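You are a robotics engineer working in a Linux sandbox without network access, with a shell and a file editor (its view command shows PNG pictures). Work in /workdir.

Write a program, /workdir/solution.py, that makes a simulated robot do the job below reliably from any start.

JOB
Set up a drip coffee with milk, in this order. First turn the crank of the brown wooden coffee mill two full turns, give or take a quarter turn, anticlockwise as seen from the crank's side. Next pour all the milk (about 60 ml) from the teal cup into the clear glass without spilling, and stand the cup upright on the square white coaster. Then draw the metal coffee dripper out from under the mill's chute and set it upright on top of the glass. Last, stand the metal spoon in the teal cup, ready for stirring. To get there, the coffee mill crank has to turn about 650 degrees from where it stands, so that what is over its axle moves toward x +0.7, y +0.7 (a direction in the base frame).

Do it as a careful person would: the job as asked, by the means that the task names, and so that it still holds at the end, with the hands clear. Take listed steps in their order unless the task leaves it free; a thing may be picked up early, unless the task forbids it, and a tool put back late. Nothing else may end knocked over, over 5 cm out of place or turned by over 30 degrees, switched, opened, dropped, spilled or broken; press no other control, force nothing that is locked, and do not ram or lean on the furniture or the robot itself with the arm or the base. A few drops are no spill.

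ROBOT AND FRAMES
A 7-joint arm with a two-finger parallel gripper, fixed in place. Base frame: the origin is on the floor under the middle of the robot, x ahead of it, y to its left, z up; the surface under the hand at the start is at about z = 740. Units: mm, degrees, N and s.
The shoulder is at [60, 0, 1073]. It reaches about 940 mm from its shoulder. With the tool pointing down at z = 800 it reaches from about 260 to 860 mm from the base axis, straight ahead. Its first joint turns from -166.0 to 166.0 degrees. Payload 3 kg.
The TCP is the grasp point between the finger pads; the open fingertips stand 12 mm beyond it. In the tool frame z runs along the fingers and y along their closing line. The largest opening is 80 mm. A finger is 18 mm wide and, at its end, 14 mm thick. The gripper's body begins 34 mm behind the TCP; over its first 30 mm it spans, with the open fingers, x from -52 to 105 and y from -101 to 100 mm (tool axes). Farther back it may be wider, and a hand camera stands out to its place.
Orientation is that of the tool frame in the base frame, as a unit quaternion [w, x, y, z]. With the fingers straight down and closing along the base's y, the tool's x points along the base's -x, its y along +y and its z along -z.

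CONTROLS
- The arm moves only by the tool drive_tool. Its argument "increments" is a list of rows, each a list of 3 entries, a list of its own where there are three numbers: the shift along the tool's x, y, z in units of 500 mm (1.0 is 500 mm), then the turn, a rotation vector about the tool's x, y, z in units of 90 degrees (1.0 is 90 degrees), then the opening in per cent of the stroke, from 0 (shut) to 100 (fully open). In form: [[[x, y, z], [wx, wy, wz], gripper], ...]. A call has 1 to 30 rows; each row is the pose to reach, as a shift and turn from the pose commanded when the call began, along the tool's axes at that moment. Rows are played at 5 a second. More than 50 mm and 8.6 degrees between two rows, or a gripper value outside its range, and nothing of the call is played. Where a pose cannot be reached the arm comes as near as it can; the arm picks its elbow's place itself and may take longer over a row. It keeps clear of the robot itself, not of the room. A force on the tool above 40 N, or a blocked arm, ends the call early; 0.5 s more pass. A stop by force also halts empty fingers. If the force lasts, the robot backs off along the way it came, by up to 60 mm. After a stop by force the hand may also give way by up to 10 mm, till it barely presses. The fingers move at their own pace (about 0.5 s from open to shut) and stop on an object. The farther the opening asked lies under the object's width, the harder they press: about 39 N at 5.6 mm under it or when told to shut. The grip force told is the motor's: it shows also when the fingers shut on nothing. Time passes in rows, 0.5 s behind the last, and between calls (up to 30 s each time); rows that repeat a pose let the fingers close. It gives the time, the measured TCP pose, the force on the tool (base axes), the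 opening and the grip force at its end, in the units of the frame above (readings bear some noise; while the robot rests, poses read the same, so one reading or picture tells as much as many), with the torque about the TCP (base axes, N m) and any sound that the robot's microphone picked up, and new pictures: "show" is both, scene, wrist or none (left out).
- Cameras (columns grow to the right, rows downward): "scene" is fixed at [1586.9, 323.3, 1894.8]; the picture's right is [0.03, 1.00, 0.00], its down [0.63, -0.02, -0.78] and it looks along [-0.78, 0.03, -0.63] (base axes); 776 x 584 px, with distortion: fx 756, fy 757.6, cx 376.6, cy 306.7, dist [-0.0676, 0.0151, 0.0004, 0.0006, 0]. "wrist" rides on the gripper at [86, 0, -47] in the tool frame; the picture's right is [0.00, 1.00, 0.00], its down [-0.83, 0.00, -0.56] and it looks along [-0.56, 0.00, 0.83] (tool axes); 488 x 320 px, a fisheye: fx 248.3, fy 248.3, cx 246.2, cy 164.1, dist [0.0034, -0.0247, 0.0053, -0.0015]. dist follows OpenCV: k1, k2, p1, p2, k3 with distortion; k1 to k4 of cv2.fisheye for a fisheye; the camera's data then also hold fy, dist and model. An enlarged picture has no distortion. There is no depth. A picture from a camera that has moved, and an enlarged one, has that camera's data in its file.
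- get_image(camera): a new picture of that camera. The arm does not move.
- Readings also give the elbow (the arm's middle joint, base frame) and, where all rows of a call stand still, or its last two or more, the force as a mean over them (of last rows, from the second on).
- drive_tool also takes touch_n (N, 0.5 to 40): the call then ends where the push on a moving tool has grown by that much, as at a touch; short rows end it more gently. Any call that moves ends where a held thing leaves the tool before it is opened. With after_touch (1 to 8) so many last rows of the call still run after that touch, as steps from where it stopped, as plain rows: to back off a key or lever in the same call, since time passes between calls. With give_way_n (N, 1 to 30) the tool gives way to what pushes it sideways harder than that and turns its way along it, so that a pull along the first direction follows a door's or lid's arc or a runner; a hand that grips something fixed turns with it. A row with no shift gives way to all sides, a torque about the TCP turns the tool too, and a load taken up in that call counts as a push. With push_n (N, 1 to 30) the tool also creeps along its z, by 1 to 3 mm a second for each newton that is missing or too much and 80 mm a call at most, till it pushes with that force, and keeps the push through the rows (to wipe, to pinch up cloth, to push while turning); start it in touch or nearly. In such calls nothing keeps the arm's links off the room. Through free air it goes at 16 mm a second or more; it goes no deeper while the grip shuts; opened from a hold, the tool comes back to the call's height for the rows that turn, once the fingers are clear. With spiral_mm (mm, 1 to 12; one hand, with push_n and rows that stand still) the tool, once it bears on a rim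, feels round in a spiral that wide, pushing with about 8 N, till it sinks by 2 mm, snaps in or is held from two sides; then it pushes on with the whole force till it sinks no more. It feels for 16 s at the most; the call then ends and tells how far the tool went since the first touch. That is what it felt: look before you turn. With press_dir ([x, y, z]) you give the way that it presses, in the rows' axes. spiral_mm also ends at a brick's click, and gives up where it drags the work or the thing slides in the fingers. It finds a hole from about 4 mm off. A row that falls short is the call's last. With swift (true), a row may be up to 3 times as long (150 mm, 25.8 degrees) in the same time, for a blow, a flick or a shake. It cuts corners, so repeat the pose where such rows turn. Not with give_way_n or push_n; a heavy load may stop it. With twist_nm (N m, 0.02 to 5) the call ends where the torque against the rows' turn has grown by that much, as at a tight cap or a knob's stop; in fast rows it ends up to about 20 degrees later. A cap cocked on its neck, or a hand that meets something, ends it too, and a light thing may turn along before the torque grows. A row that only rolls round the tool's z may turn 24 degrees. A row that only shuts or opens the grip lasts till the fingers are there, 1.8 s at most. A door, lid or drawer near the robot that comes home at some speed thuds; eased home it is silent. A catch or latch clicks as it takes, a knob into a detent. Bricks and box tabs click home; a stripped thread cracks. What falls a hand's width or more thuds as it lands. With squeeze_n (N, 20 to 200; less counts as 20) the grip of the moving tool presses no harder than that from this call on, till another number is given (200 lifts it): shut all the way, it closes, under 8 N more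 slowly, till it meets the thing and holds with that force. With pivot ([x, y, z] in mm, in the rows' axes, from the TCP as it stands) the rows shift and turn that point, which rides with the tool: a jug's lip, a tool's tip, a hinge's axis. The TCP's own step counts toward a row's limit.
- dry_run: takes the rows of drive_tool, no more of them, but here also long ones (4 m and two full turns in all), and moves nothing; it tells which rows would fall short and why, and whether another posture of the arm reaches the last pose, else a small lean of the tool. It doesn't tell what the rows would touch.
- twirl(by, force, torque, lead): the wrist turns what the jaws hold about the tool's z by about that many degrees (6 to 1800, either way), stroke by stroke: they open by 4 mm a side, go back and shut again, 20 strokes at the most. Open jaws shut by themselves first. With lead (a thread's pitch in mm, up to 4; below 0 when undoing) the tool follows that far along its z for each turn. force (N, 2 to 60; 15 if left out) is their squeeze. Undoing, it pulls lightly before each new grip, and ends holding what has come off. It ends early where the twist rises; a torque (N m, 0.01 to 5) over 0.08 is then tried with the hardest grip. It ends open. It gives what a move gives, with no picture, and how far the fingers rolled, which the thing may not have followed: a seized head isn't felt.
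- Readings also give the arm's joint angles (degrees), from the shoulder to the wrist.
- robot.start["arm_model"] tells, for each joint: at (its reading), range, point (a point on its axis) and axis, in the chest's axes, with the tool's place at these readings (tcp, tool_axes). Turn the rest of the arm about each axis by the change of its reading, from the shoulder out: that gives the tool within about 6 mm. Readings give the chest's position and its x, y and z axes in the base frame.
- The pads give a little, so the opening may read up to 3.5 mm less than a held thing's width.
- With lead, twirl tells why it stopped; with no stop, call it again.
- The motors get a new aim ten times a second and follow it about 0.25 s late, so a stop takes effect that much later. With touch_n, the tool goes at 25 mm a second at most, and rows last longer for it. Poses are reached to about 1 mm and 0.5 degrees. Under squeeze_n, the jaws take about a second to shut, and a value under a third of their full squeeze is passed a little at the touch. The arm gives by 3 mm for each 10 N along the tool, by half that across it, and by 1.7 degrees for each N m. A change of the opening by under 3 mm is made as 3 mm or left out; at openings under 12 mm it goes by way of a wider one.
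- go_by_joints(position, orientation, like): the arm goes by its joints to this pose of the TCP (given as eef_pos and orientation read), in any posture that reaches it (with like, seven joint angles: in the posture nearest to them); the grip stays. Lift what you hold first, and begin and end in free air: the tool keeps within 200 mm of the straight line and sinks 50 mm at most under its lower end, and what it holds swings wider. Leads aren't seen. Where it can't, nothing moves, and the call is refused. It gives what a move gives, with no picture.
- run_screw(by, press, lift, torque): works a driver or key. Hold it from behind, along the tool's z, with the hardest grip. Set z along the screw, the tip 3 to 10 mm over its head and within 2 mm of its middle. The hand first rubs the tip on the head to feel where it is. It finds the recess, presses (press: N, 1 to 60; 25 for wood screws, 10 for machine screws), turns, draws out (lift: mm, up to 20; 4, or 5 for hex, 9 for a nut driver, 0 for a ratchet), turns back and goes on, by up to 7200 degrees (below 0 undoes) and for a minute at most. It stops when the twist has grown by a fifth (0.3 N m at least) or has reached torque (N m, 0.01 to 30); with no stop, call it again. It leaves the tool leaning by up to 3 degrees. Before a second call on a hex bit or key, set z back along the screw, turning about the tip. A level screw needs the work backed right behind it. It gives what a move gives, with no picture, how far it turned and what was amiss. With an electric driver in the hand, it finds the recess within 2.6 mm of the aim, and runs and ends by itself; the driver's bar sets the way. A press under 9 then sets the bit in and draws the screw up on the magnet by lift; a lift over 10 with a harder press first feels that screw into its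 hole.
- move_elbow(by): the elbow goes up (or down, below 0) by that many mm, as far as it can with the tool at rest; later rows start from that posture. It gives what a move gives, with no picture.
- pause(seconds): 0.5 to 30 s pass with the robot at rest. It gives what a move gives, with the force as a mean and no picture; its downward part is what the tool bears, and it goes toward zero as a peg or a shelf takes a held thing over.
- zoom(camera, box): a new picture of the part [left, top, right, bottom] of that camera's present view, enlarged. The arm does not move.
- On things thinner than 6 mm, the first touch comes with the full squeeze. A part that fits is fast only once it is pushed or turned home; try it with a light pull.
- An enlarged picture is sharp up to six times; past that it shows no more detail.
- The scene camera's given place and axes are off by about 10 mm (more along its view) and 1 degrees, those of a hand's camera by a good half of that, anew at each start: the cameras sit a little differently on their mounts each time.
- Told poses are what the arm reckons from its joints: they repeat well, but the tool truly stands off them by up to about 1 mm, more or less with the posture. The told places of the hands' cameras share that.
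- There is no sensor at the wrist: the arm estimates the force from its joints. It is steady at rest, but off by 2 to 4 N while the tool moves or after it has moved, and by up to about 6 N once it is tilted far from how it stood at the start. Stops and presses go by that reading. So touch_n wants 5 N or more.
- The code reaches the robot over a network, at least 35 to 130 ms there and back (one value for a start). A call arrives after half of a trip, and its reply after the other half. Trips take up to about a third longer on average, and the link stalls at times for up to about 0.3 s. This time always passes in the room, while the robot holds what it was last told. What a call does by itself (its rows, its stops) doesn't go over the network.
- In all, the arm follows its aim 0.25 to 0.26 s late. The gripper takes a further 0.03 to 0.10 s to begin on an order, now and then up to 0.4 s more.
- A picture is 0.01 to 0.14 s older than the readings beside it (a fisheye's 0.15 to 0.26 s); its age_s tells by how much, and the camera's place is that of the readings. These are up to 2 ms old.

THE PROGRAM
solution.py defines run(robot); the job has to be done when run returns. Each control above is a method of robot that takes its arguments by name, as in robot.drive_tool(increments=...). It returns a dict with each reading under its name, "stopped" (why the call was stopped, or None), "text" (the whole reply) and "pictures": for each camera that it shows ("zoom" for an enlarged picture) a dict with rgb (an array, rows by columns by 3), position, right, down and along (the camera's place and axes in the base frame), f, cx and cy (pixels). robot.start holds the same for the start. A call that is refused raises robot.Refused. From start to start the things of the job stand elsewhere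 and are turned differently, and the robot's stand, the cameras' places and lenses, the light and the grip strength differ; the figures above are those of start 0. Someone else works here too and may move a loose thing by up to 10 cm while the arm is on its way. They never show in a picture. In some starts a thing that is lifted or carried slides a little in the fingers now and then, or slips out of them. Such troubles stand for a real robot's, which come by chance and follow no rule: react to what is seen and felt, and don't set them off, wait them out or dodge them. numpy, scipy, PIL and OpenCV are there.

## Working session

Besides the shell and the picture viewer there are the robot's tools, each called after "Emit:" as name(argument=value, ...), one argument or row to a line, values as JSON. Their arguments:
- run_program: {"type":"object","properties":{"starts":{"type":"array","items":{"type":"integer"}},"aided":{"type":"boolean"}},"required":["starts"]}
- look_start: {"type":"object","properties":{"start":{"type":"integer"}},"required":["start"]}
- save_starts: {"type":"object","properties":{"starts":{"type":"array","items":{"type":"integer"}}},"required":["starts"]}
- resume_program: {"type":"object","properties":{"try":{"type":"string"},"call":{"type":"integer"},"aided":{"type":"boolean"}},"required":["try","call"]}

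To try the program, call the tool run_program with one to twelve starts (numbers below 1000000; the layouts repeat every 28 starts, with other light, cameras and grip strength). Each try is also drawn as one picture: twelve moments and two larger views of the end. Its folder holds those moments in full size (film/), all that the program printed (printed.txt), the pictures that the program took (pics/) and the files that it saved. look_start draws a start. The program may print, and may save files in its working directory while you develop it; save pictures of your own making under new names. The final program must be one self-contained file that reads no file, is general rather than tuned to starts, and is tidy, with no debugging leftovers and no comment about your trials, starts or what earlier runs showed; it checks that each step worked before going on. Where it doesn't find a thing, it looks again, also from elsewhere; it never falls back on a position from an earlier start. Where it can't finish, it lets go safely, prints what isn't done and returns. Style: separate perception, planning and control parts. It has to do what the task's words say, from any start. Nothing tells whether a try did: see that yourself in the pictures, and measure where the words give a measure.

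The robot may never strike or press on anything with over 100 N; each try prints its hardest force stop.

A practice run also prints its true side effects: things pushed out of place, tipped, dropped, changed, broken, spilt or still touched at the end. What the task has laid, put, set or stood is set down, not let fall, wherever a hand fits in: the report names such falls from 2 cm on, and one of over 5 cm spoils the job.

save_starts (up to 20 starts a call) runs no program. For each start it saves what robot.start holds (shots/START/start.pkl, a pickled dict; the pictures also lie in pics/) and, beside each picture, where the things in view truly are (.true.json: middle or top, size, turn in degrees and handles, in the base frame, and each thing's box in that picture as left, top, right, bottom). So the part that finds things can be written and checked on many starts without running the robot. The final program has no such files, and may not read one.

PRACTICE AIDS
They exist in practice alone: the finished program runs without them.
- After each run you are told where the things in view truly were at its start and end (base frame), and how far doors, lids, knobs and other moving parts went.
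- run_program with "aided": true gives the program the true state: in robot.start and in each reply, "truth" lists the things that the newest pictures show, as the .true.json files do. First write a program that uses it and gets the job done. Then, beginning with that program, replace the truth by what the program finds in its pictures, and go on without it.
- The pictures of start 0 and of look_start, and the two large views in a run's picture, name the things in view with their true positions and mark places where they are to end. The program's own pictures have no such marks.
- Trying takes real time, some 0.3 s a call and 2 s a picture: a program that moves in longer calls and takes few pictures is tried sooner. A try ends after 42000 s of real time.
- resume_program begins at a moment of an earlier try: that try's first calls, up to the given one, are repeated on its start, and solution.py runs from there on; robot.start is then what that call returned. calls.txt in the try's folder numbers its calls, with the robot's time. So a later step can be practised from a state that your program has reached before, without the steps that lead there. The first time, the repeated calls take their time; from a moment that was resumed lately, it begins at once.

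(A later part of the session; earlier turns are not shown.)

```bash
cd /workdir; cat > tab.py <<'E'
import pickle, json,sys,numpy as np
def truth(s):
    T={}
    for c in ('scene','wrist'):
        for t in json.load(open(f'shots/{s}/pics/000_{c}.true.json'))['things']:
            T.setdefault(t['name'],t)
    return T
if __name__=='__main__':
  for s in range(40):
    d=pickle.load(open(f'shots/{s}/start.pkl','rb'))
    T=truth(s)
    p=d['pictures']['scene']
    g=lambda n: T[n]['centre'][:2] if n in T else None
    cr=T.get('coffee mill crank',{})
    print(s,'eef',np.round(d['eef_pos']).astype(int),'cam',np.round(p['position']).astype(int),round(p['f']),'drip',g('coffee dripper'),T.get('coffee dripper',{}).get('yaw'),'now',cr.get('now'),'cup',g('tooth mug'),'gl',g('glass'),'co',g('blank coaster'),'sp',g('spoon'),T.get('spoon',{}).get('yaw'))
E
python3 tab.py | sed 's/\.0//g'
python3 - <<'E'
from PIL import Image
import pickle
for k in range(5):
    W=Image.new('RGB',(776*2,584*3))
    for i in range(6):
        s=k*6+i
        d=pickle.load(open(f'/workdir/shots/{s}/start.pkl','rb'))
        W.paste(Image.fromarray(d['pictures']['scene']['rgb']),((i%2)*776,(i//2)*584))
    W.save(f'/workdir/pics/m{k}.png')
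E
```

```text
0 eef [ 128  466 1089] cam [1587  323 1895] 756 drip [269, 495] -45 now 70 cup [303, 311] gl [453, 301] co [546, 465] sp [410, 212] -45
1 eef [ 449 -154 1149] cam [  67 -928 1443] 598 drip [389, -233] -135 now 70 cup [235, -513] gl [280, -315] co [379, -530] sp [106, -375] -135
2 eef [ 514  -37 1112] cam [1281 -124 1725] 756 drip [339, 495] -45 now 70 cup [679, 251] gl [552, 428] co [737, 391] sp [481, 212] -45
3 eef [ 422  -39 1166] cam [1045   83 1506] 561 drip [375, 389] -45 now 70 cup [682, 152] gl [591, 259] co [703, 311] sp [516, 106] -45
4 eef [ 419 -183 1160] cam [ -75 -955 1331] 617 drip [318, -233] -135 now 70 cup [94, -542] gl [323, -535] co [209, -383] sp [35, -375] -135
5 eef [ 546  -19 1152] cam [1267  -58 1716] 756 drip [339, 424] -45 now 70 cup [727, 239] gl [463, 272] co [639, 388] sp [481, 141] -45
6 eef [ 403   76 1132] cam [ 962  133 1466] 679 drip [269, 495] -45 now 70 cup [520, 216] gl [473, 363] co [566, 501] sp [410, 212] -45
7 eef [ 377  288 1117] cam [1018   39 1840] 756 drip [198, 495] -45 now 70 cup [466, 303] gl [283, 378] co [566, 421] sp [339, 212] -45
8 eef [ 462   31 1090] cam [-464  680 1694] 756 drip [339, 424] -45 now 70 cup [561, 184] gl [571, 350] co [702, 228] sp [481, 141] -45
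9 eef [  41  473 1097] cam [1572   37 1928] 756 drip [233, 530] -45 now 70 cup [487, 346] gl [528, 492] co [651, 434] sp [375, 248] -45
10 eef [ 166  532 1122] cam [ 857   64 1551] 552 drip [233, 389] -45 now 70 cup [498, 310] gl [346, 301] co [561, 178] sp [375, 106] -45
11 eef [ 419  -45 1108] cam [1005  201 1548] 540 drip [304, 460] -45 now 70 cup [619, 194] gl [558, 425] co [677, 349] sp [445, 177] -45
12 eef [  77  408 1146] cam [1044  119 1456] 521 drip [269, 424] -45 now 70 cup [481, 188] gl [410, 313] co [653, 241] sp [410, 142] -45
13 eef [ 552  -75 1104] cam [1173  232 1386] 585 drip [339, 424] -45 now 70 cup [588, 140] gl [550, 345] co [713, 297] sp [481, 142] -45
14 eef [ 349  284 1120] cam [ 980   88 1489] 573 drip [269, 424] -45 now 70 cup [595, 176] gl [507, 357] co [645, 314] sp [410, 142] -45
15 eef [  58  385 1071] cam [1258 -162 1602] 756 drip [339, 495] -45 now 70 cup [553, 466] gl [455, 345] co [682, 414] sp [481, 212] -45
16 eef [ 368  315 1083] cam [1144  142 1416] 622 drip [410, 424] -45 now 70 cup [753, 226] gl [553, 291] co [722, 390] sp [552, 141] -45
17 eef [ 141  486 1170] cam [ 782  100 1560] 594 drip [269, 566] -45 now 70 cup [560, 328] gl [490, 477] co [560, 577] sp [410, 283] -45
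18 eef [ 314  463 1091] cam [1116  -50 1408] 584 drip [339, 354] -45 now 70 cup [610, 310] gl [483, 244] co [734, 173] sp [481, 71] -45
19 eef [ 394  115 1104] cam [-362  365 1408] 756 drip [233, 389] -45 now 70 cup [333, 247] gl [534, 342] co [589, 165] sp [375, 106] -45
20 eef [ 489  -42 1067] cam [ 994   71 1567] 548 drip [339, 424] -45 now 70 cup [556, 386] gl [684, 329] co [723, 222] sp [481, 142] -45
21 eef [ 269  277 1167] cam [1118  109 1437] 537 drip [375, 460] -45 now 70 cup [662, 198] gl [610, 436] co [738, 371] sp [516, 177] -45
22 eef [ 347  147 1161] cam [1037  -37 1893] 756 drip [339, 424] -45 now 70 cup [617, 210] gl [507, 255] co [678, 363] sp [481, 141] -45
23 eef [ 344  339 1100] cam [ 955  300 1474] 630 drip [304, 460] -45 now 70 cup [394, 319] gl [573, 292] co [562, 435] sp [445, 177] -45
24 eef [ 372  126 1147] cam [1087  -92 1866] 756 drip [375, 460] -45 now 70 cup [431, 323] gl [743, 383] co [700, 228] sp [516, 177] -45
25 eef [ 401  266 1156] cam [-128  713 1367] 658 drip [375, 460] -45 now 70 cup [681, 193] gl [581, 291] co [730, 361] sp [516, 177] -45
26 eef [ 250  471 1172] cam [ 944  154 1454] 562 drip [269, 495] -45 now 70 cup [628, 331] gl [404, 320] co [553, 424] sp [410, 212] -45
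27 eef [ 374  417 1075] cam [ 909  155 1473] 614 drip [269, 354] -45 now 70 cup [545, 134] gl [410, 188] co [509, 321] sp [410, 71] -45
28 eef [ 353  186 1142] cam [ 965  139 1428] 657 drip [269, 495] -45 now 70 cup [303, 310] gl [453, 301] co [547, 465] sp [410, 212] -45
29 eef [  73 -384 1094] cam [   96 -1300  1548] 756 drip [389, -233] -135 now 70 cup [235, -513] gl [280, -315] co [379, -530] sp [106, -375] -135
30 eef [ 153  347 1126] cam [1194 -410 2121] 756 drip [339, 495] -45 now 70 cup [680, 251] gl [552, 428] co [737, 390] sp [481, 212] -45
31 eef [ 408  260 1144] cam [1303 -104 1658] 756 drip [375, 389] -45 now 70 cup [682, 151] gl [591, 259] co [704, 310] sp [516, 106] -45
32 eef [  20 -534 1082] cam [  -73 -1172  1674] 756 drip [318, -233] -135 now 70 cup [94, -542] gl [323, -535] co [209, -383] sp [35, -375] -135
33 eef [ 315  326 1146] cam [1001  -46 1430] 603 drip [339, 424] -45 now 70 cup [727, 239] gl [463, 272] co [638, 388] sp [481, 142] -45
34 eef [ 255  413 1154] cam [ 979   41 1388] 688 drip [269, 495] -45 now 70 cup [520, 216] gl [473, 363] co [566, 501] sp [410, 212] -45
35 eef [ 389  185 1099] cam [-714  376 1601] 756 drip [198, 495] -45 now 70 cup [466, 303] gl [283, 378] co [566, 421] sp [339, 212] -45
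36 eef [ 522  147 1127] cam [-170  741 1915] 756 drip [339, 424] -45 now 70 cup [561, 184] gl [571, 350] co [702, 228] sp [481, 141] -45
37 eef [ 409  128 1088] cam [ 810   67 1573] 622 drip [233, 530] -45 now 70 cup [487, 346] gl [528, 491] co [651, 433] sp [375, 247] -45
38 eef [ 357  349 1144] cam [-564  712 1570] 756 drip [233, 389] -45 now 70 cup [498, 310] gl [346, 301] co [561, 178] sp [375, 106] -45
39 eef [ 369  421 1085] cam [1035   38 1430] 656 drip [304, 460] -45 now 70 cup [619, 194] gl [558, 425] co [677, 349] sp [445, 177] -45
```

View /workdir/pics/m0.png

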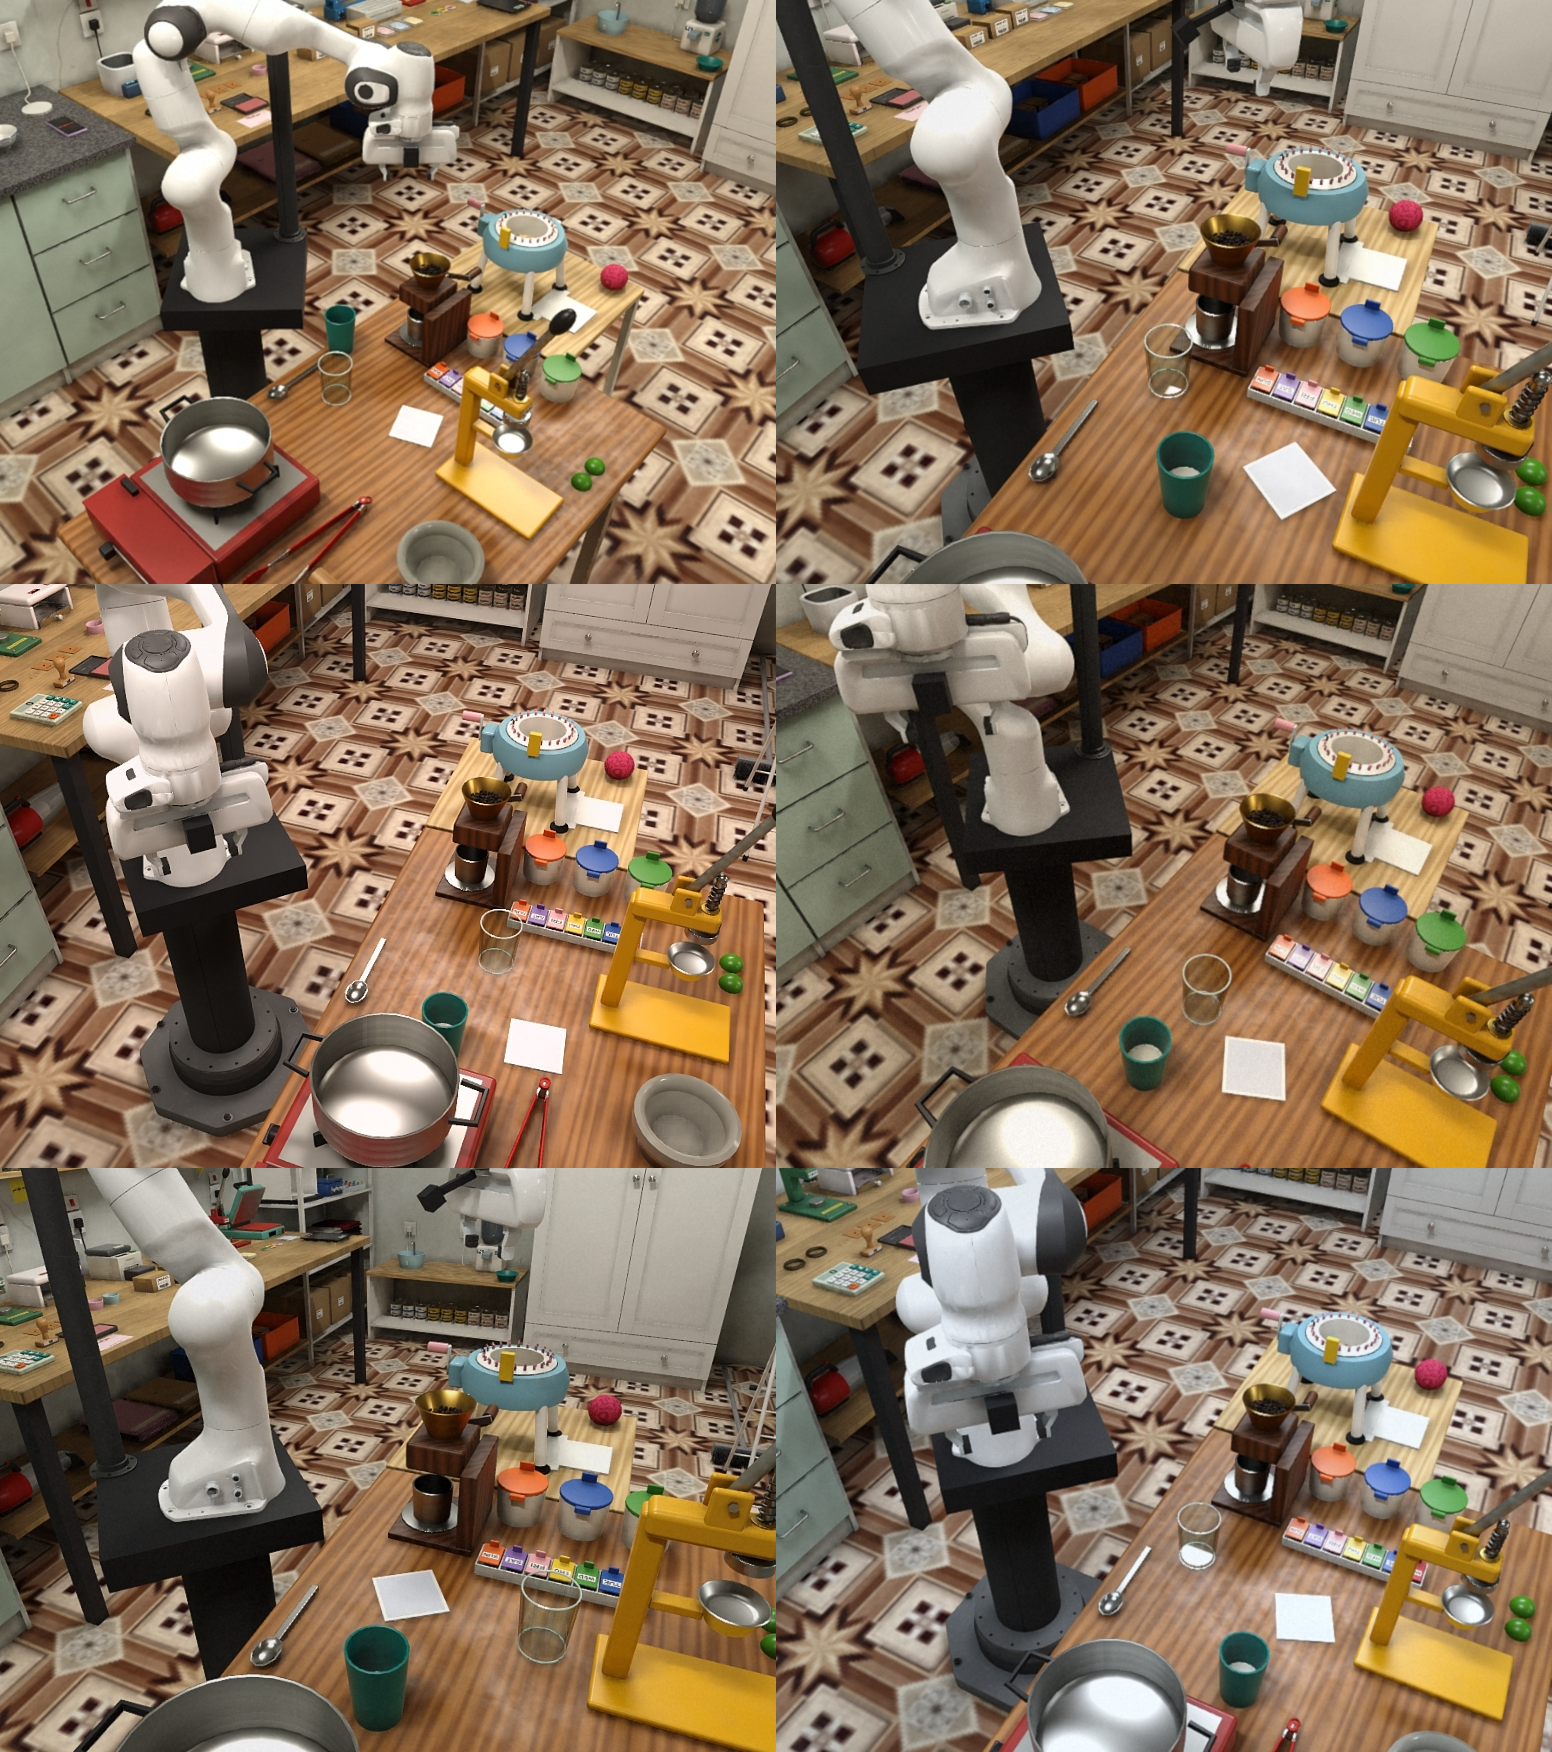

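View /workdir/pics/m1.png

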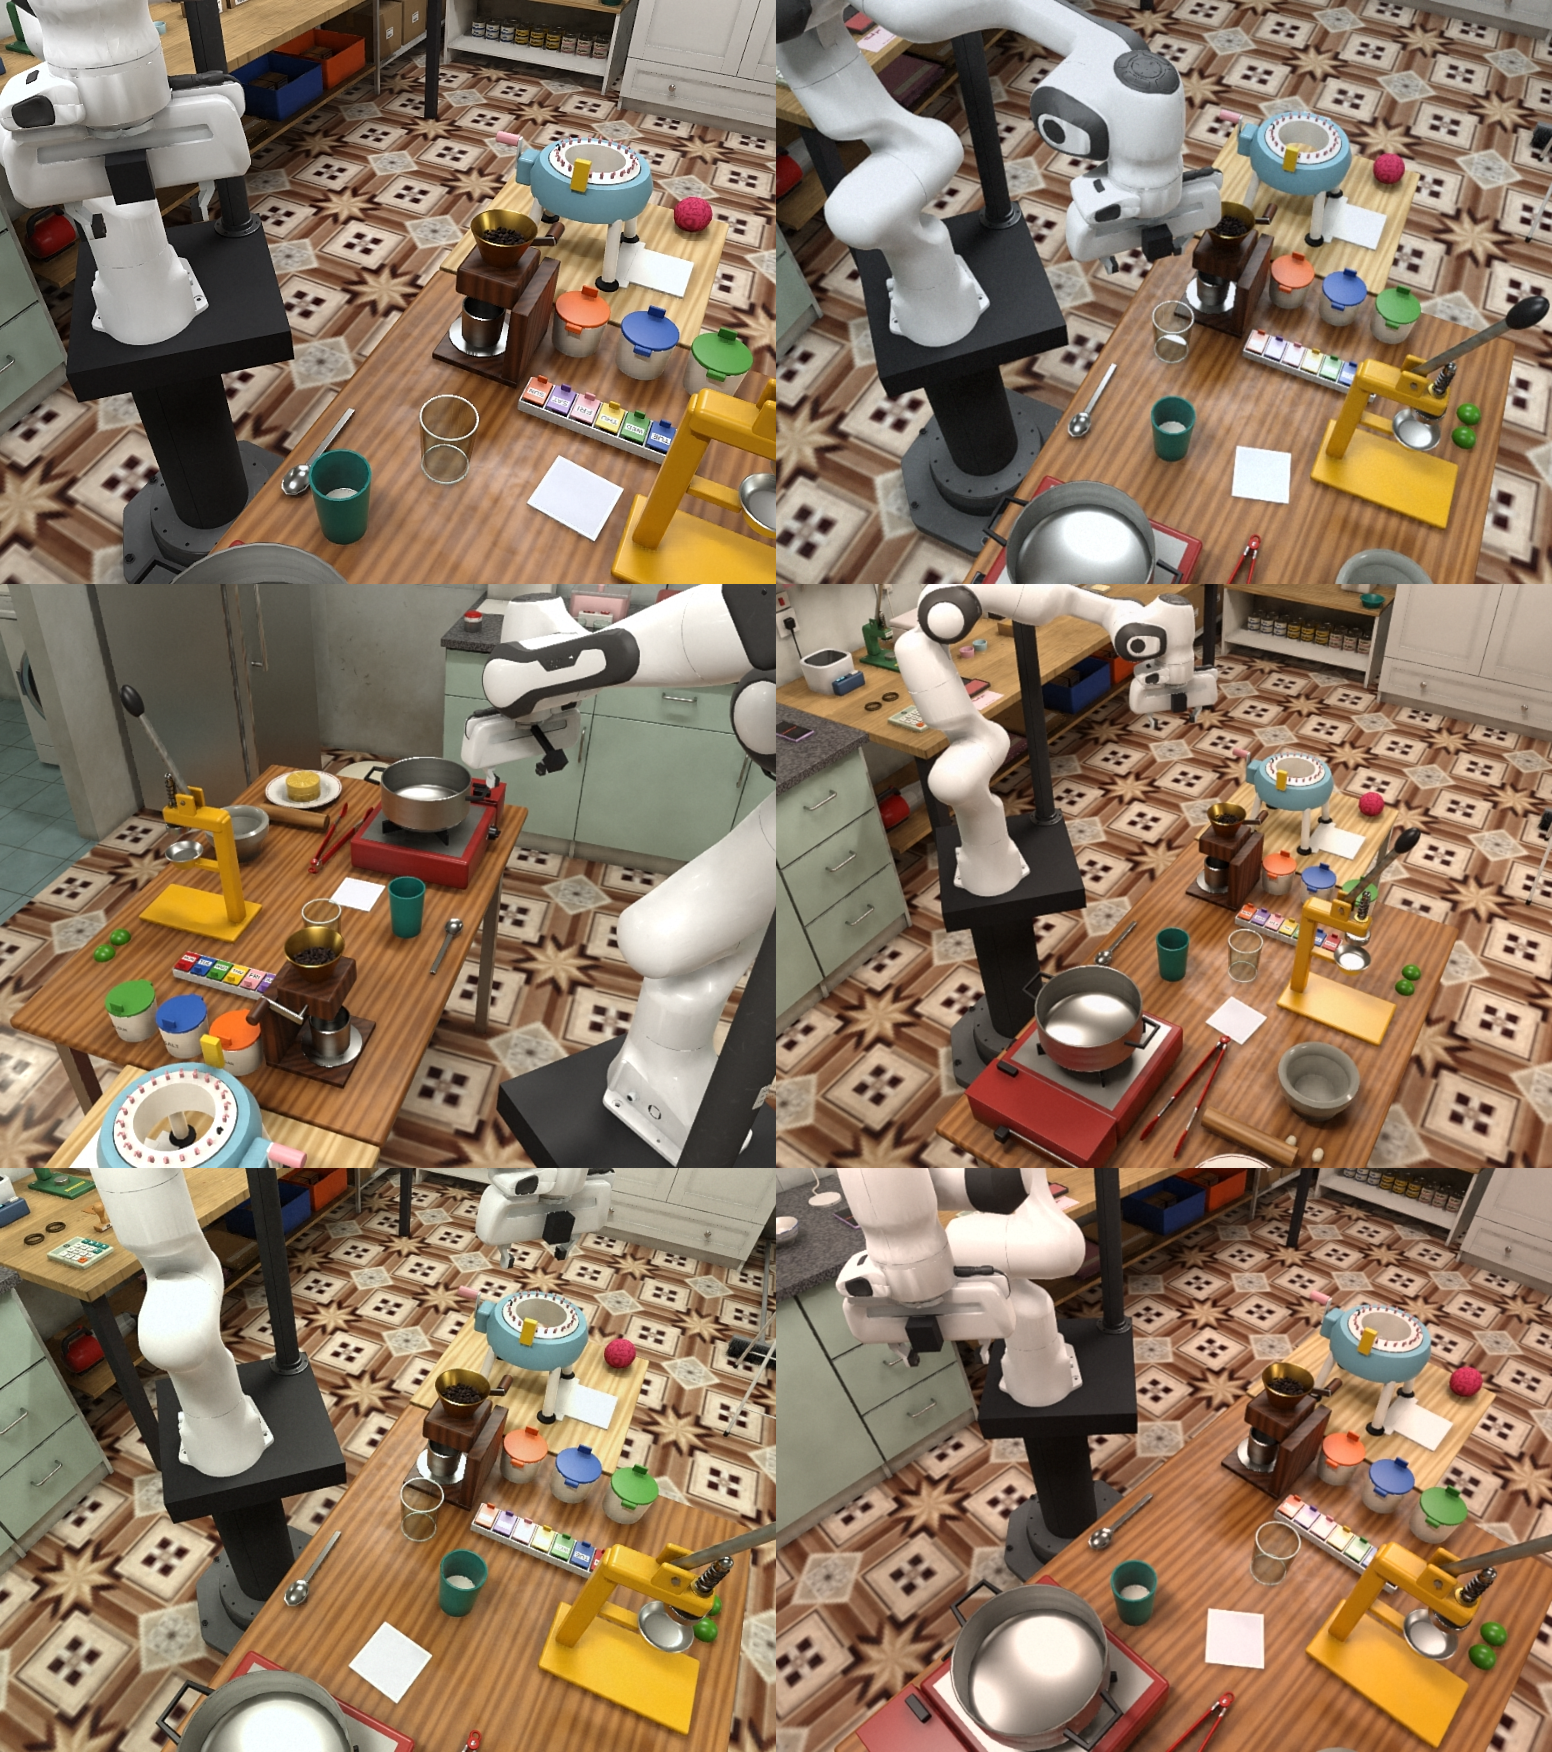

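Emit:
look_start(
  start=4,
)

```text
t: 0.0
eef_pos: [419.1, -183.1, 1160.5]
orientation: [-0.001, -0.001, 1.0, 0.001]
wrist_force: [0.0, 0.0, 0.0]
ft_torque: [0.0, 0.0, 0.0]
width: 80.0
finger_force: 0.0
joint angles: [-25.0, -28.2, -1.7, 133.6, -0.8, 74.7, -26.3]
elbow: [-10.0, 30.0, 1389.9]
chest position: [0.0, -0.1, 1072.8]
chest axes: [[1.0, 0.0002, 0.0], [-0.0002, 1.0, 0.0], [0.0, 0.0, 1.0]]
pictures: runs/003_start4/pics/000_scene.png, runs/003_start4/pics/000_wrist.png
```

```bash
cd /workdir; mkdir -p dev; cat > dev/lib0.py <<'E'
import numpy as np, pickle, cv2
from scipy.spatial.transform import Rotation as Rot
def unit(v):
    v=np.asarray(v,float); return v/np.linalg.norm(v)
def quat2R(q): return Rot.from_quat([q[1],q[2],q[3],q[0]]).as_matrix()
def R2quat(R):
    x,y,z,w=Rot.from_matrix(R).as_quat(); return [float(w),float(x),float(y),float(z)]
def frame(z,x):
    z=unit(z); x=np.asarray(x,float); x=unit(x-z*(x@z)); return np.column_stack([x,np.cross(z,x),z])
def rot(axis,deg): return Rot.from_rotvec(unit(axis)*np.radians(deg)).as_matrix()
UP=np.array([0,0,1.])
class Arm:
    def __init__(s,robot):
        s.r=robot; s.take(robot.start); s.grip=100.0 if robot.start['width']>75 else 0.0; s.log=[]
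    def take(s,rep):
        s.rep=rep; s.p=np.array(rep['eef_pos'],float); s.R=quat2R(rep['orientation']); s.q=np.array(rep['joint angles'])
        return rep
    def path(s,poses,step=40,turn=7.5):
        out=[]; p,R=s.p,s.R
        for p2,R2 in poses:
            p2=np.asarray(p2,float)
            rv=Rot.from_matrix(R.T@R2).as_rotvec()
            n=max(1,int(np.ceil(max(np.linalg.norm(p2-p)/step,np.degrees(np.linalg.norm(rv))/turn))))
            for i in range(1,n+1): out.append((p+(p2-p)*i/n,R@Rot.from_rotvec(rv*i/n).as_matrix()))
            p,R=p2,R2
        return out
    def rows(s,pts):
        return [[(s.R.T@(p-s.p)/500).tolist(),(np.degrees(Rot.from_matrix(s.R.T@R).as_rotvec())/90).tolist(),s.grip] for p,R in pts]
    def move(s,*poses,step=40,turn=7.5,**kw):
        pts=s.path(poses,step,turn)
        while pts:
            n=min(20,len(pts)) if len(pts)>20 else len(pts)
            rep=s.take(s.r.drive_tool(increments=s.rows(pts[:n]),**kw)); pts=pts[n:]
            if rep['stopped']: print('STOP',rep['text']); return rep
        e=np.linalg.norm(s.p-poses[-1][0]); a=np.degrees(Rot.from_matrix(s.R.T@poses[-1][1]).magnitude())
        print('t',rep['t'],'at',s.p,'err %.1f %.1f'%(e,a),'q',s.q,'F',rep['wrist_force'])
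        return rep
    def pic(s,cam='wrist',box=None):
        rep=s.r.zoom(camera=cam,box=box) if box else s.r.get_image(camera=cam)
        s.log.append(dict(rep)); return rep
    def save(s,name='log.pkl'): pickle.dump(s.log,open(name,'wb'))
CAM_P=np.array([86,0,-47.]); CAM_ALONG=unit([-.5611,0,.8278])
def look_pose(target,dist,azim,elev):
    "camera looks at target; azim = horizontal heading of the view, elev = degrees below the horizontal"
    h=np.array([np.cos(np.radians(azim)),np.sin(np.radians(azim)),0])
    along=h*np.cos(np.radians(elev))-UP*np.sin(np.radians(elev))
    right=np.cross(UP,h)
    t=np.radians(elev-34.13*-1) if False else None
    # camera on the near side of the hand: tool z is 34.13 deg steeper than the view
    e=np.radians(elev+34.13)
    z=h*np.cos(e)-UP*np.sin(e)
    R=np.column_stack([np.cross(right,z),right,z])
    cam=np.asarray(target,float)-along*dist
    return cam-R@CAM_P,R
E
cat > dev/explore1.py <<'E'
def run(robot):
    a=Arm(robot)
    print(robot.start.keys())
    H=np.array([279,506,0.]); u=unit([1,-1,0]); v=unit([1,1,0])
    def M(x,y,z): return H+u*x+v*y+UP*z
    rep=a.pic('wrist',[164,80,344,280]); print(rep['text'], rep.keys(), {k:(w if k!='rgb' else w.shape) for k,w in rep['pictures']['zoom'].items()})
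    for tgt,dist,az,el in [(M(0,0,850),330,45,35),(M(0,0,830),330,45,15),(M(0,0,850),330,100,35),(M(-60,0,880),300,20,45),(M(-100,0,880),300,0,60)]:
        p,R=look_pose(tgt,dist,az,el)
        print('goal',p)
        a.move((p,R))
        a.pic('wrist'); a.pic('wrist',[124,44,364,284])
    a.save()
E
cat dev/lib0.py dev/explore1.py > solution.py; cd dev; python3 -c "
from lib0 import *
H=np.array([279,506,0.]); u=unit([1,-1,0]); v=unit([1,1,0])
def M(x,y,z): return H+u*x+v*y+UP*z
for tgt,dist,az,el in [(M(0,0,850),330,45,35),(M(0,0,830),330,45,15),(M(0,0,850),330,100,35),(M(-60,0,880),300,20,45),(M(-100,0,880),300,0,60)]:
    p,R=look_pose(tgt,dist,az,el); print(p,R[:,2],R@CAM_ALONG, p-207*R[:,2])
"
```

```text
[ 156.5157812   383.5157812  1026.00123769] [ 0.25190594  0.25190594 -0.93439113] [ 0.57922962  0.57922962 -0.5735731 ] [ 104.37125084  331.37125084 1219.42020239]
[121.33750587 348.33750587 936.14273066] [ 0.46269176  0.46269176 -0.75619619] [ 0.68301345  0.68301345 -0.25881511] [  25.56031187  252.56031187 1092.67534137]
[ 309.0791365   335.41274005 1026.00123769] [-0.06186196  0.35083658 -0.93439113] [-0.14224467  0.80670958 -0.5735731 ] [ 321.88456124  262.7895675  1219.42020239]
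[ 124.92705681  507.79039089 1062.19331647] [ 0.17720842  0.06449859 -0.98205759] [ 0.66446573  0.24184575 -0.7071039 ] [  88.24491327  494.43918252 1265.47923724]
[ 140.68107238  576.71067812 1086.73597663] [-0.07201969 -0.         -0.99740321] [ 0.50000353  0.         -0.86602337] [ 155.58914889  576.71067812 1293.19844115]
```

Emit:
run_program(
  starts=[0],
  aided=true,
)

```text
start 0: the program ran to its end; ended at 11 s after 16 calls; force stops 0; side effects: none; picture: runs/004_start0/film.png
truly, at the start (base frame, mm): coffee mill crank middle [240.0, 595.0, 897.0], turned to 70.0 degrees (shut 0.0, open 360.0); tooth mug middle [303.0, 311.0, 790.0], turned 88.0 degrees; glass middle [453.0, 301.0, 788.0], turned 113.0 degrees; blank coaster middle [546.0, 465.0, 742.0], turned -22.0 degrees; coffee dripper middle [269.0, 495.0, 782.0], turned -45.0 degrees; spoon middle [410.0, 212.0, 745.0], turned -45.0 degrees; coffee mill hopper middle [279.0, 506.0, 930.0], turned to 0.0 degrees (shut 0.0, open 5.0); knitting machine crank middle [-13.0, 652.0, 918.0], turned to 0.0 degrees (shut 0.0, open 360.0); knitting machine needle four middle [96.0, 695.0, 915.0], slid to -0.0 (shut 0.0, open 24.0); knitting machine needle five middle [113.0, 699.0, 915.0], slid to -0.0 (shut 0.0, open 24.0); knitting machine needle three middle [78.0, 696.0, 915.0], slid to -0.0 (shut 0.0, open 24.0); knitting machine needle six middle [129.0, 707.0, 915.0], slid to -0.0 (shut 0.0, open 24.0); knitting machine needle two middle [62.0, 702.0, 915.0], slid to -0.0 (shut 0.0, open 24.0); knitting machine needle seven middle [141.0, 720.0, 915.0], slid to -0.0 (shut 0.0, open 24.0); knitting machine needle one middle [48.0, 713.0, 915.0], slid to -0.0 (shut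 0.0, open 24.0); coffee mill middle [281.0, 507.0, 822.0], turned -45.0 degrees
truly, at the end (base frame, mm): coffee mill crank middle [240.0, 595.0, 897.0], turned to 70.0 degrees (shut 0.0, open 360.0); tooth mug middle [303.0, 311.0, 790.0], turned 88.0 degrees; glass middle [453.0, 301.0, 788.0], turned 113.0 degrees; blank coaster middle [546.0, 465.0, 742.0], turned -22.0 degrees; coffee dripper middle [269.0, 495.0, 782.0], turned -45.0 degrees; spoon middle [410.0, 212.0, 745.0], turned -45.0 degrees; knitting machine needle five middle [113.0, 699.0, 915.0], slid to -0.0 (shut 0.0, open 24.0); knitting machine needle four middle [96.0, 695.0, 915.0], slid to -0.0 (shut 0.0, open 24.0); knitting machine needle six middle [129.0, 707.0, 915.0], slid to -0.0 (shut 0.0, open 24.0); knitting machine needle three middle [78.0, 696.0, 915.0], slid to -0.0 (shut 0.0, open 24.0); coffee mill hopper middle [279.0, 506.0, 930.0], turned to 0.0 degrees (shut 0.0, open 5.0); knitting machine needle seven middle [141.0, 720.0, 915.0], slid to -0.0 (shut 0.0, open 24.0); knitting machine needle two middle [62.0, 702.0, 915.0], slid to -0.0 (shut 0.0, open 24.0); knitting machine needle eight middle [150.0, 735.0, 915.0], slid to -0.0 (shut 0.0, open 24.0); knitting machine needle one middle [48.0, 713.0, 915.0], slid to -0.0 (shut 0.0, open 24.0); knitting machine crank middle [-13.0, 652.0, 918.0], turned to 0.0 degrees (shut 0.0, open 360.0)
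truly, parts that move: coffee mill crank turns from 0 (shut) to 360 (open) degrees: 70 at the start, 70 to 70 on the way, 70 at the end; coffee mill hopper turns from 0 (shut) to 5 (open) degrees: 0 at the start, 0 to 0 on the way, 0 at the end; knitting machine crank turns from 0 (shut) to 360 (open) degrees: 0 at the start, 0 to 0 on the way, 0 at the end; knitting machine needle four slides from 0 (shut) to 24 (open) mm: -0 at the start, -0 to -0 on the way, -0 at the end; knitting machine needle five slides from 0 (shut) to 24 (open) mm: -0 at the start, -0 to -0 on the way, -0 at the end; knitting machine needle three slides from 0 (shut) to 24 (open) mm: -0 at the start, -0 to -0 on the way, -0 at the end; knitting machine needle six slides from 0 (shut) to 24 (open) mm: -0 at the start, -0 to -0 on the way, -0 at the end; knitting machine needle two slides from 0 (shut) to 24 (open) mm: -0 at the start, -0 to -0 on the way, -0 at the end
dict_keys(['stopped', 'text', 't', 'eef_pos', 'orientation', 'wrist_force', 'ft_torque', 'width', 'finger_force', 'joint angles', 'elbow', 'chest position', 'chest axes', 'truth', 'pictures', 'arm_model'])
2.16 times; it has an f, cx and cy of its own dict_keys(['stopped', 'text', '2.16 times; it has an f, cx and cy of its own', 'truth', 'pictures']) {'position': array([  42.7,  465.1, 1137.4]), 'right': array([-0.0017,  1.    , -0.0012]), 'down': array([0.8277, 0.002 , 0.5612]), 'along': array([ 0.5612, -0.    , -0.8277]), 'f': 536.4, 'cx': 222.4, 'cy': 200.0, 'age_s': 0.229, 'rgb': (488, 488, 3)}
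goal [ 156.5157812   383.5157812  1026.00123769]
t 2.0 at [ 157.4  383.5 1026. ] err 0.9 0.2 q [ 75.4 -31.3   2.7 162.  -18.2  32.9  46.6] F [1.9, 0.4, 3.6]
goal [121.33750587 348.33750587 936.14273066]
t 3.9 at [121.1 349.6 938.2] err 2.4 0.5 q [ 49.8 -28.2  29.3 170.4 -86.8   8.8 119.6] F [-1.0, 1.9, 0.6]
goal [ 309.0791365   335.41274005 1026.00123769]
t 6.4 at [ 309.5  334.9 1025.4] err 0.9 0.6 q [107.5 -46.8 -61.5 154.1 -36.   43.  -24.8] F [0.7, 1.1, 0.6]
goal [ 124.92705681  507.79039089 1062.19331647]
t 9.4 at [ 126.   509.9 1060.4] err 3.0 0.9 q [107.1  -7.3 -20.9 129.3 -16.3  54.7  75.7] F [1.7, -0.7, 0.5]
goal [ 140.68107238  576.71067812 1086.73597663]
t 10.8 at [ 140.7  576.3 1088. ] err 1.3 0.5 q [103.3   5.8 -23.3 109.2   7.4  66.   77. ] F [-0.5, -0.3, 1.9]
```

```bash
cd /workdir; ls runs/004_start0 runs/004_start0/pics; cat runs/004_start0/calls.txt | cut -c1-200 | head -20; python3 - <<'E'
import pickle,cv2,numpy as np
L=pickle.load(open('runs/004_start0/log.pkl','rb'))
Z=[r['pictures']['zoom']['rgb'] for r in L if 'zoom' in r['pictures']]
print([z.shape for z in Z])
W=np.vstack([np.hstack(Z[:3]),np.hstack(Z[3:6])])
cv2.imwrite('pics/a.png',W[...,::-1])
for r in L[:3]:
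    for k,p in r['pictures'].items(): print(k,{a:b for a,b in p.items() if a!='rgb'})
E
```

```text
runs/004_start0:
calls.txt
film
film.png
log.pkl
pics
printed.txt
solution.py

runs/004_start0/pics:
000_scene.json
000_scene.png
000_wrist.json
000_wrist.png
001_zoom.json
001_zoom.png
003_wrist.json
003_wrist.png
004_zoom.json
004_zoom.png
006_wrist.json
006_wrist.png
007_zoom.json
007_zoom.png
010_wrist.json
010_wrist.png
011_zoom.json
011_zoom.png
013_wrist.json
013_wrist.png
014_zoom.json
014_zoom.png
016_wrist.json
016_wrist.png
017_zoom.json
017_zoom.png
1 0.1 s zoom
2 2.0 s drive_tool
3 2.1 s get_image
4 2.1 s zoom
5 3.9 s drive_tool
6 3.9 s get_image
7 4.0 s zoom
8 6.4 s drive_tool
9 6.6 s get_image
10 6.6 s zoom
11 9.4 s drive_tool
12 9.4 s get_image
13 9.5 s zoom
14 10.8 s drive_tool
15 10.9 s get_image
16 10.9 s zoom
[(488, 488, 3), (488, 488, 3), (488, 488, 3), (488, 488, 3), (488, 488, 3), (488, 488, 3)]
zoom {'position': array([  42.7,  465.1, 1137.4]), 'right': array([-0.0017,  1.    , -0.0012]), 'down': array([0.8277, 0.002 , 0.5612]), 'along': array([ 0.5612, -0.    , -0.8277]), 'f': 536.4, 'cx': 222.4, 'cy': 200.0, 'age_s': 0.229}
wrist {'position': array([  89.1,  314.4, 1040.7]), 'right': array([-0.709 ,  0.7052, -0.0018]), 'down': array([0.4044, 0.4086, 0.8182]), 'along': array([ 0.5777,  0.5794, -0.5749]), 'f': 248.3, 'cx': 246.2, 'cy': 164.1, 'fy': 248.3, 'dist': array([ 0.0034, -0.0247,  0.0053, -0.0015]), 'model': 'fisheye', 'age_s': 0.242}
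zoom {'position': array([  89. ,  314.5, 1040.7]), 'right': array([-0.7086,  0.7057, -0.0018]), 'down': array([0.4048, 0.4085, 0.8181]), 'along': array([ 0.578 ,  0.579 , -0.5751]), 'f': 420.2, 'cx': 249.2, 'cy': 244.0, 'age_s': 0.258}
```

View /workdir/pics/a.png

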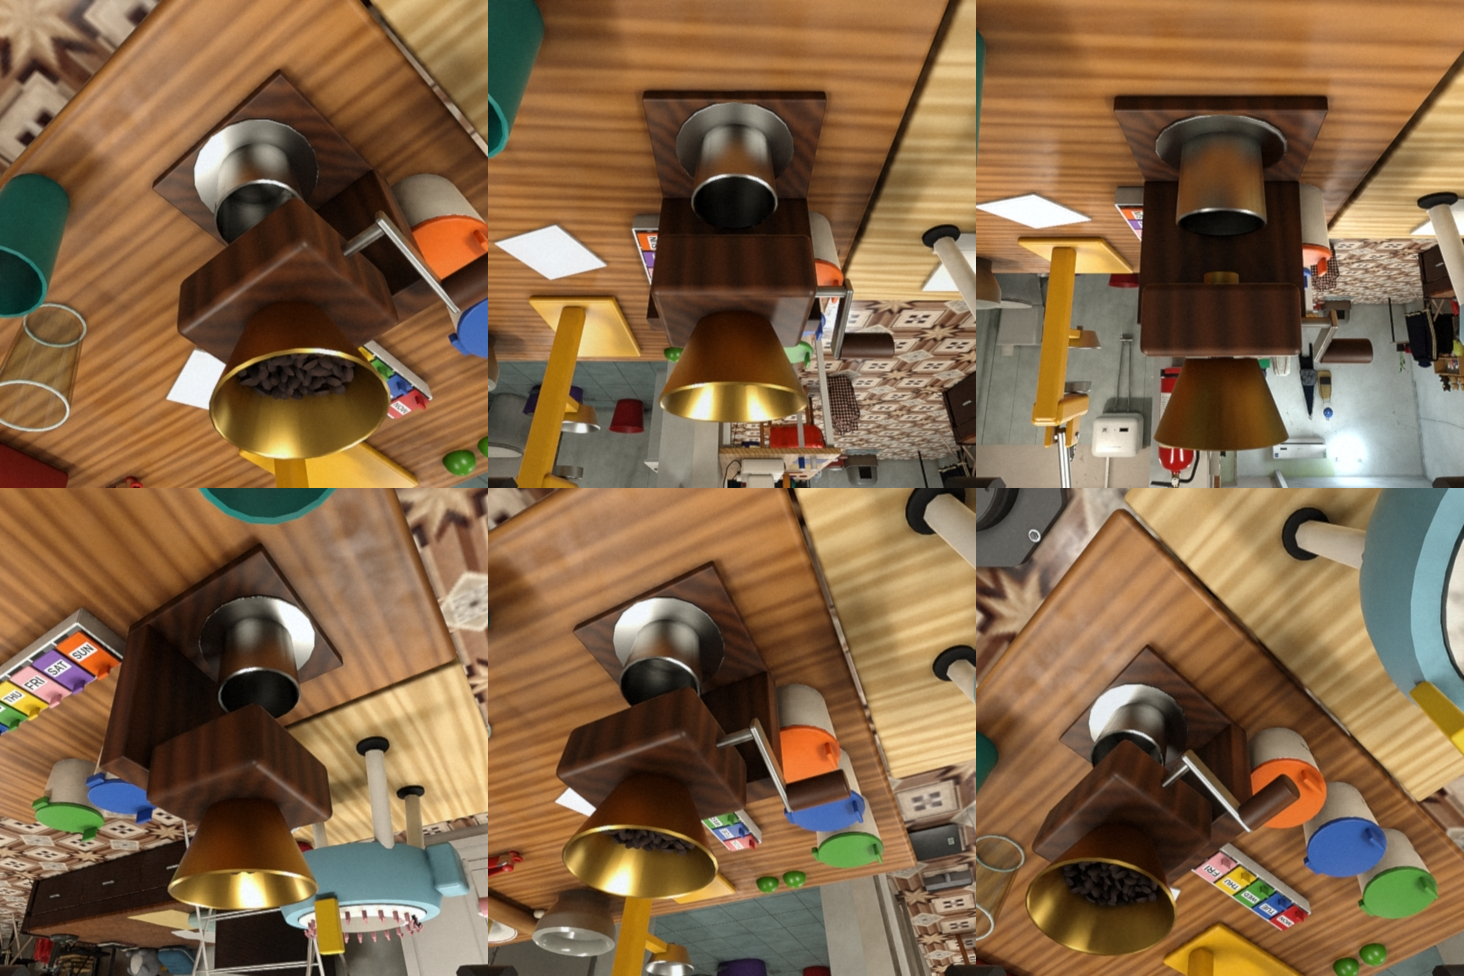

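```bash
cd /workdir; python3 - <<'E'
import pickle,cv2,numpy as np
L=pickle.load(open('runs/004_start0/log.pkl','rb'))
Z=[r['pictures']['wrist']['rgb'] for r in L if 'wrist' in r['pictures']]
W=np.vstack([np.hstack(Z[:2]),np.hstack(Z[3:5])])
cv2.imwrite('pics/a.png',cv2.resize(W[...,::-1],None,fx=1.4,fy=1.4,interpolation=cv2.INTER_CUBIC))
print(L[1].keys(), L[1]['text'])
import sys; sys.path.insert(0,'dev')
from lib0 import *
for s in range(0,40,3):
    d=pickle.load(open(f'shots/{s}/start.pkl','rb'))
    p=d['pictures']['wrist']; R=quat2R(d['orientation'])
    print(s,np.round(R.T@(p['position']-d['eef_pos']),1),np.round(R.T@p['along'],3),np.round(R.T@p['right'],3),p['f'],p['fy'],p['cx'],p['cy'],p['dist'],p['rgb'].shape)
E
```

```text
dict_keys(['stopped', 'text', 'taken', 'truth', 'pictures']) taken
0 [ 85.3  -0.2 -48. ] [-0.561 -0.002  0.828] [-0.001  1.     0.002] 248.3 248.3 246.2 164.1 [ 0.0034 -0.0247  0.0053 -0.0015] (320, 488, 3)
3 [ 85.8  -0.4 -48.1] [-0.562 -0.001  0.827] [-0.001  1.     0.   ] 248.3 248.3 246.2 164.1 [ 0.0034 -0.0247  0.0053 -0.0015] (320, 488, 3)
6 [ 85.6  -0.4 -47.9] [-0.562 -0.002  0.827] [-0.001  1.     0.001] 248.3 248.3 246.2 164.1 [ 0.0034 -0.0247  0.0053 -0.0015] (320, 488, 3)
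9 [ 86.    0.2 -47.8] [-0.563  0.001  0.826] [ 0.001  1.    -0.   ] 248.3 248.3 246.2 164.1 [ 0.0034 -0.0247  0.0053 -0.0015] (320, 488, 3)
12 [ 85.9  -0.  -47.8] [-0.563  0.001  0.827] [ 0.     1.    -0.001] 248.3 248.3 246.2 164.1 [ 0.0034 -0.0247  0.0053 -0.0015] (320, 488, 3)
15 [ 85.8  -0.1 -47.9] [-0.563  0.     0.826] [-0.001  1.    -0.001] 248.3 248.3 246.2 164.1 [ 0.0034 -0.0247  0.0053 -0.0015] (320, 488, 3)
18 [ 86.1   0.  -47.9] [-0.561  0.001  0.828] [0.002 1.    0.001] 248.3 248.3 246.2 164.1 [ 0.0034 -0.0247  0.0053 -0.0015] (320, 488, 3)
21 [ 86.2  -0.2 -47.9] [-0.563 -0.001  0.827] [-0.     1.     0.001] 248.3 248.3 246.2 164.1 [ 0.0034 -0.0247  0.0053 -0.0015] (320, 488, 3)
24 [ 86.   -0.6 -48. ] [-0.562 -0.     0.827] [-0.  1.  0.] 248.3 248.3 246.2 164.1 [ 0.0034 -0.0247  0.0053 -0.0015] (320, 488, 3)
27 [ 85.5   0.2 -48.1] [-0.562  0.     0.827] [-0.     1.    -0.001] 248.3 248.3 246.2 164.1 [ 0.0034 -0.0247  0.0053 -0.0015] (320, 488, 3)
30 [ 85.3   0.2 -48.2] [-0.563 -0.001  0.826] [-0.002  1.     0.   ] 248.3 248.3 246.2 164.1 [ 0.0034 -0.0247  0.0053 -0.0015] (320, 488, 3)
33 [ 86.    0.1 -47.8] [-0.563  0.     0.826] [0. 1. 0.] 248.3 248.3 246.2 164.1 [ 0.0034 -0.0247  0.0053 -0.0015] (320, 488, 3)
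36 [ 86.1  -0.4 -47.9] [-0.563  0.001  0.826] [ 0.001  1.    -0.   ] 248.3 248.3 246.2 164.1 [ 0.0034 -0.0247  0.0053 -0.0015] (320, 488, 3)
39 [ 85.3  -0.1 -48.1] [-0.562  0.002  0.827] [ 0.001  1.    -0.001] 248.3 248.3 246.2 164.1 [ 0.0034 -0.0247  0.0053 -0.0015] (320, 488, 3)
```

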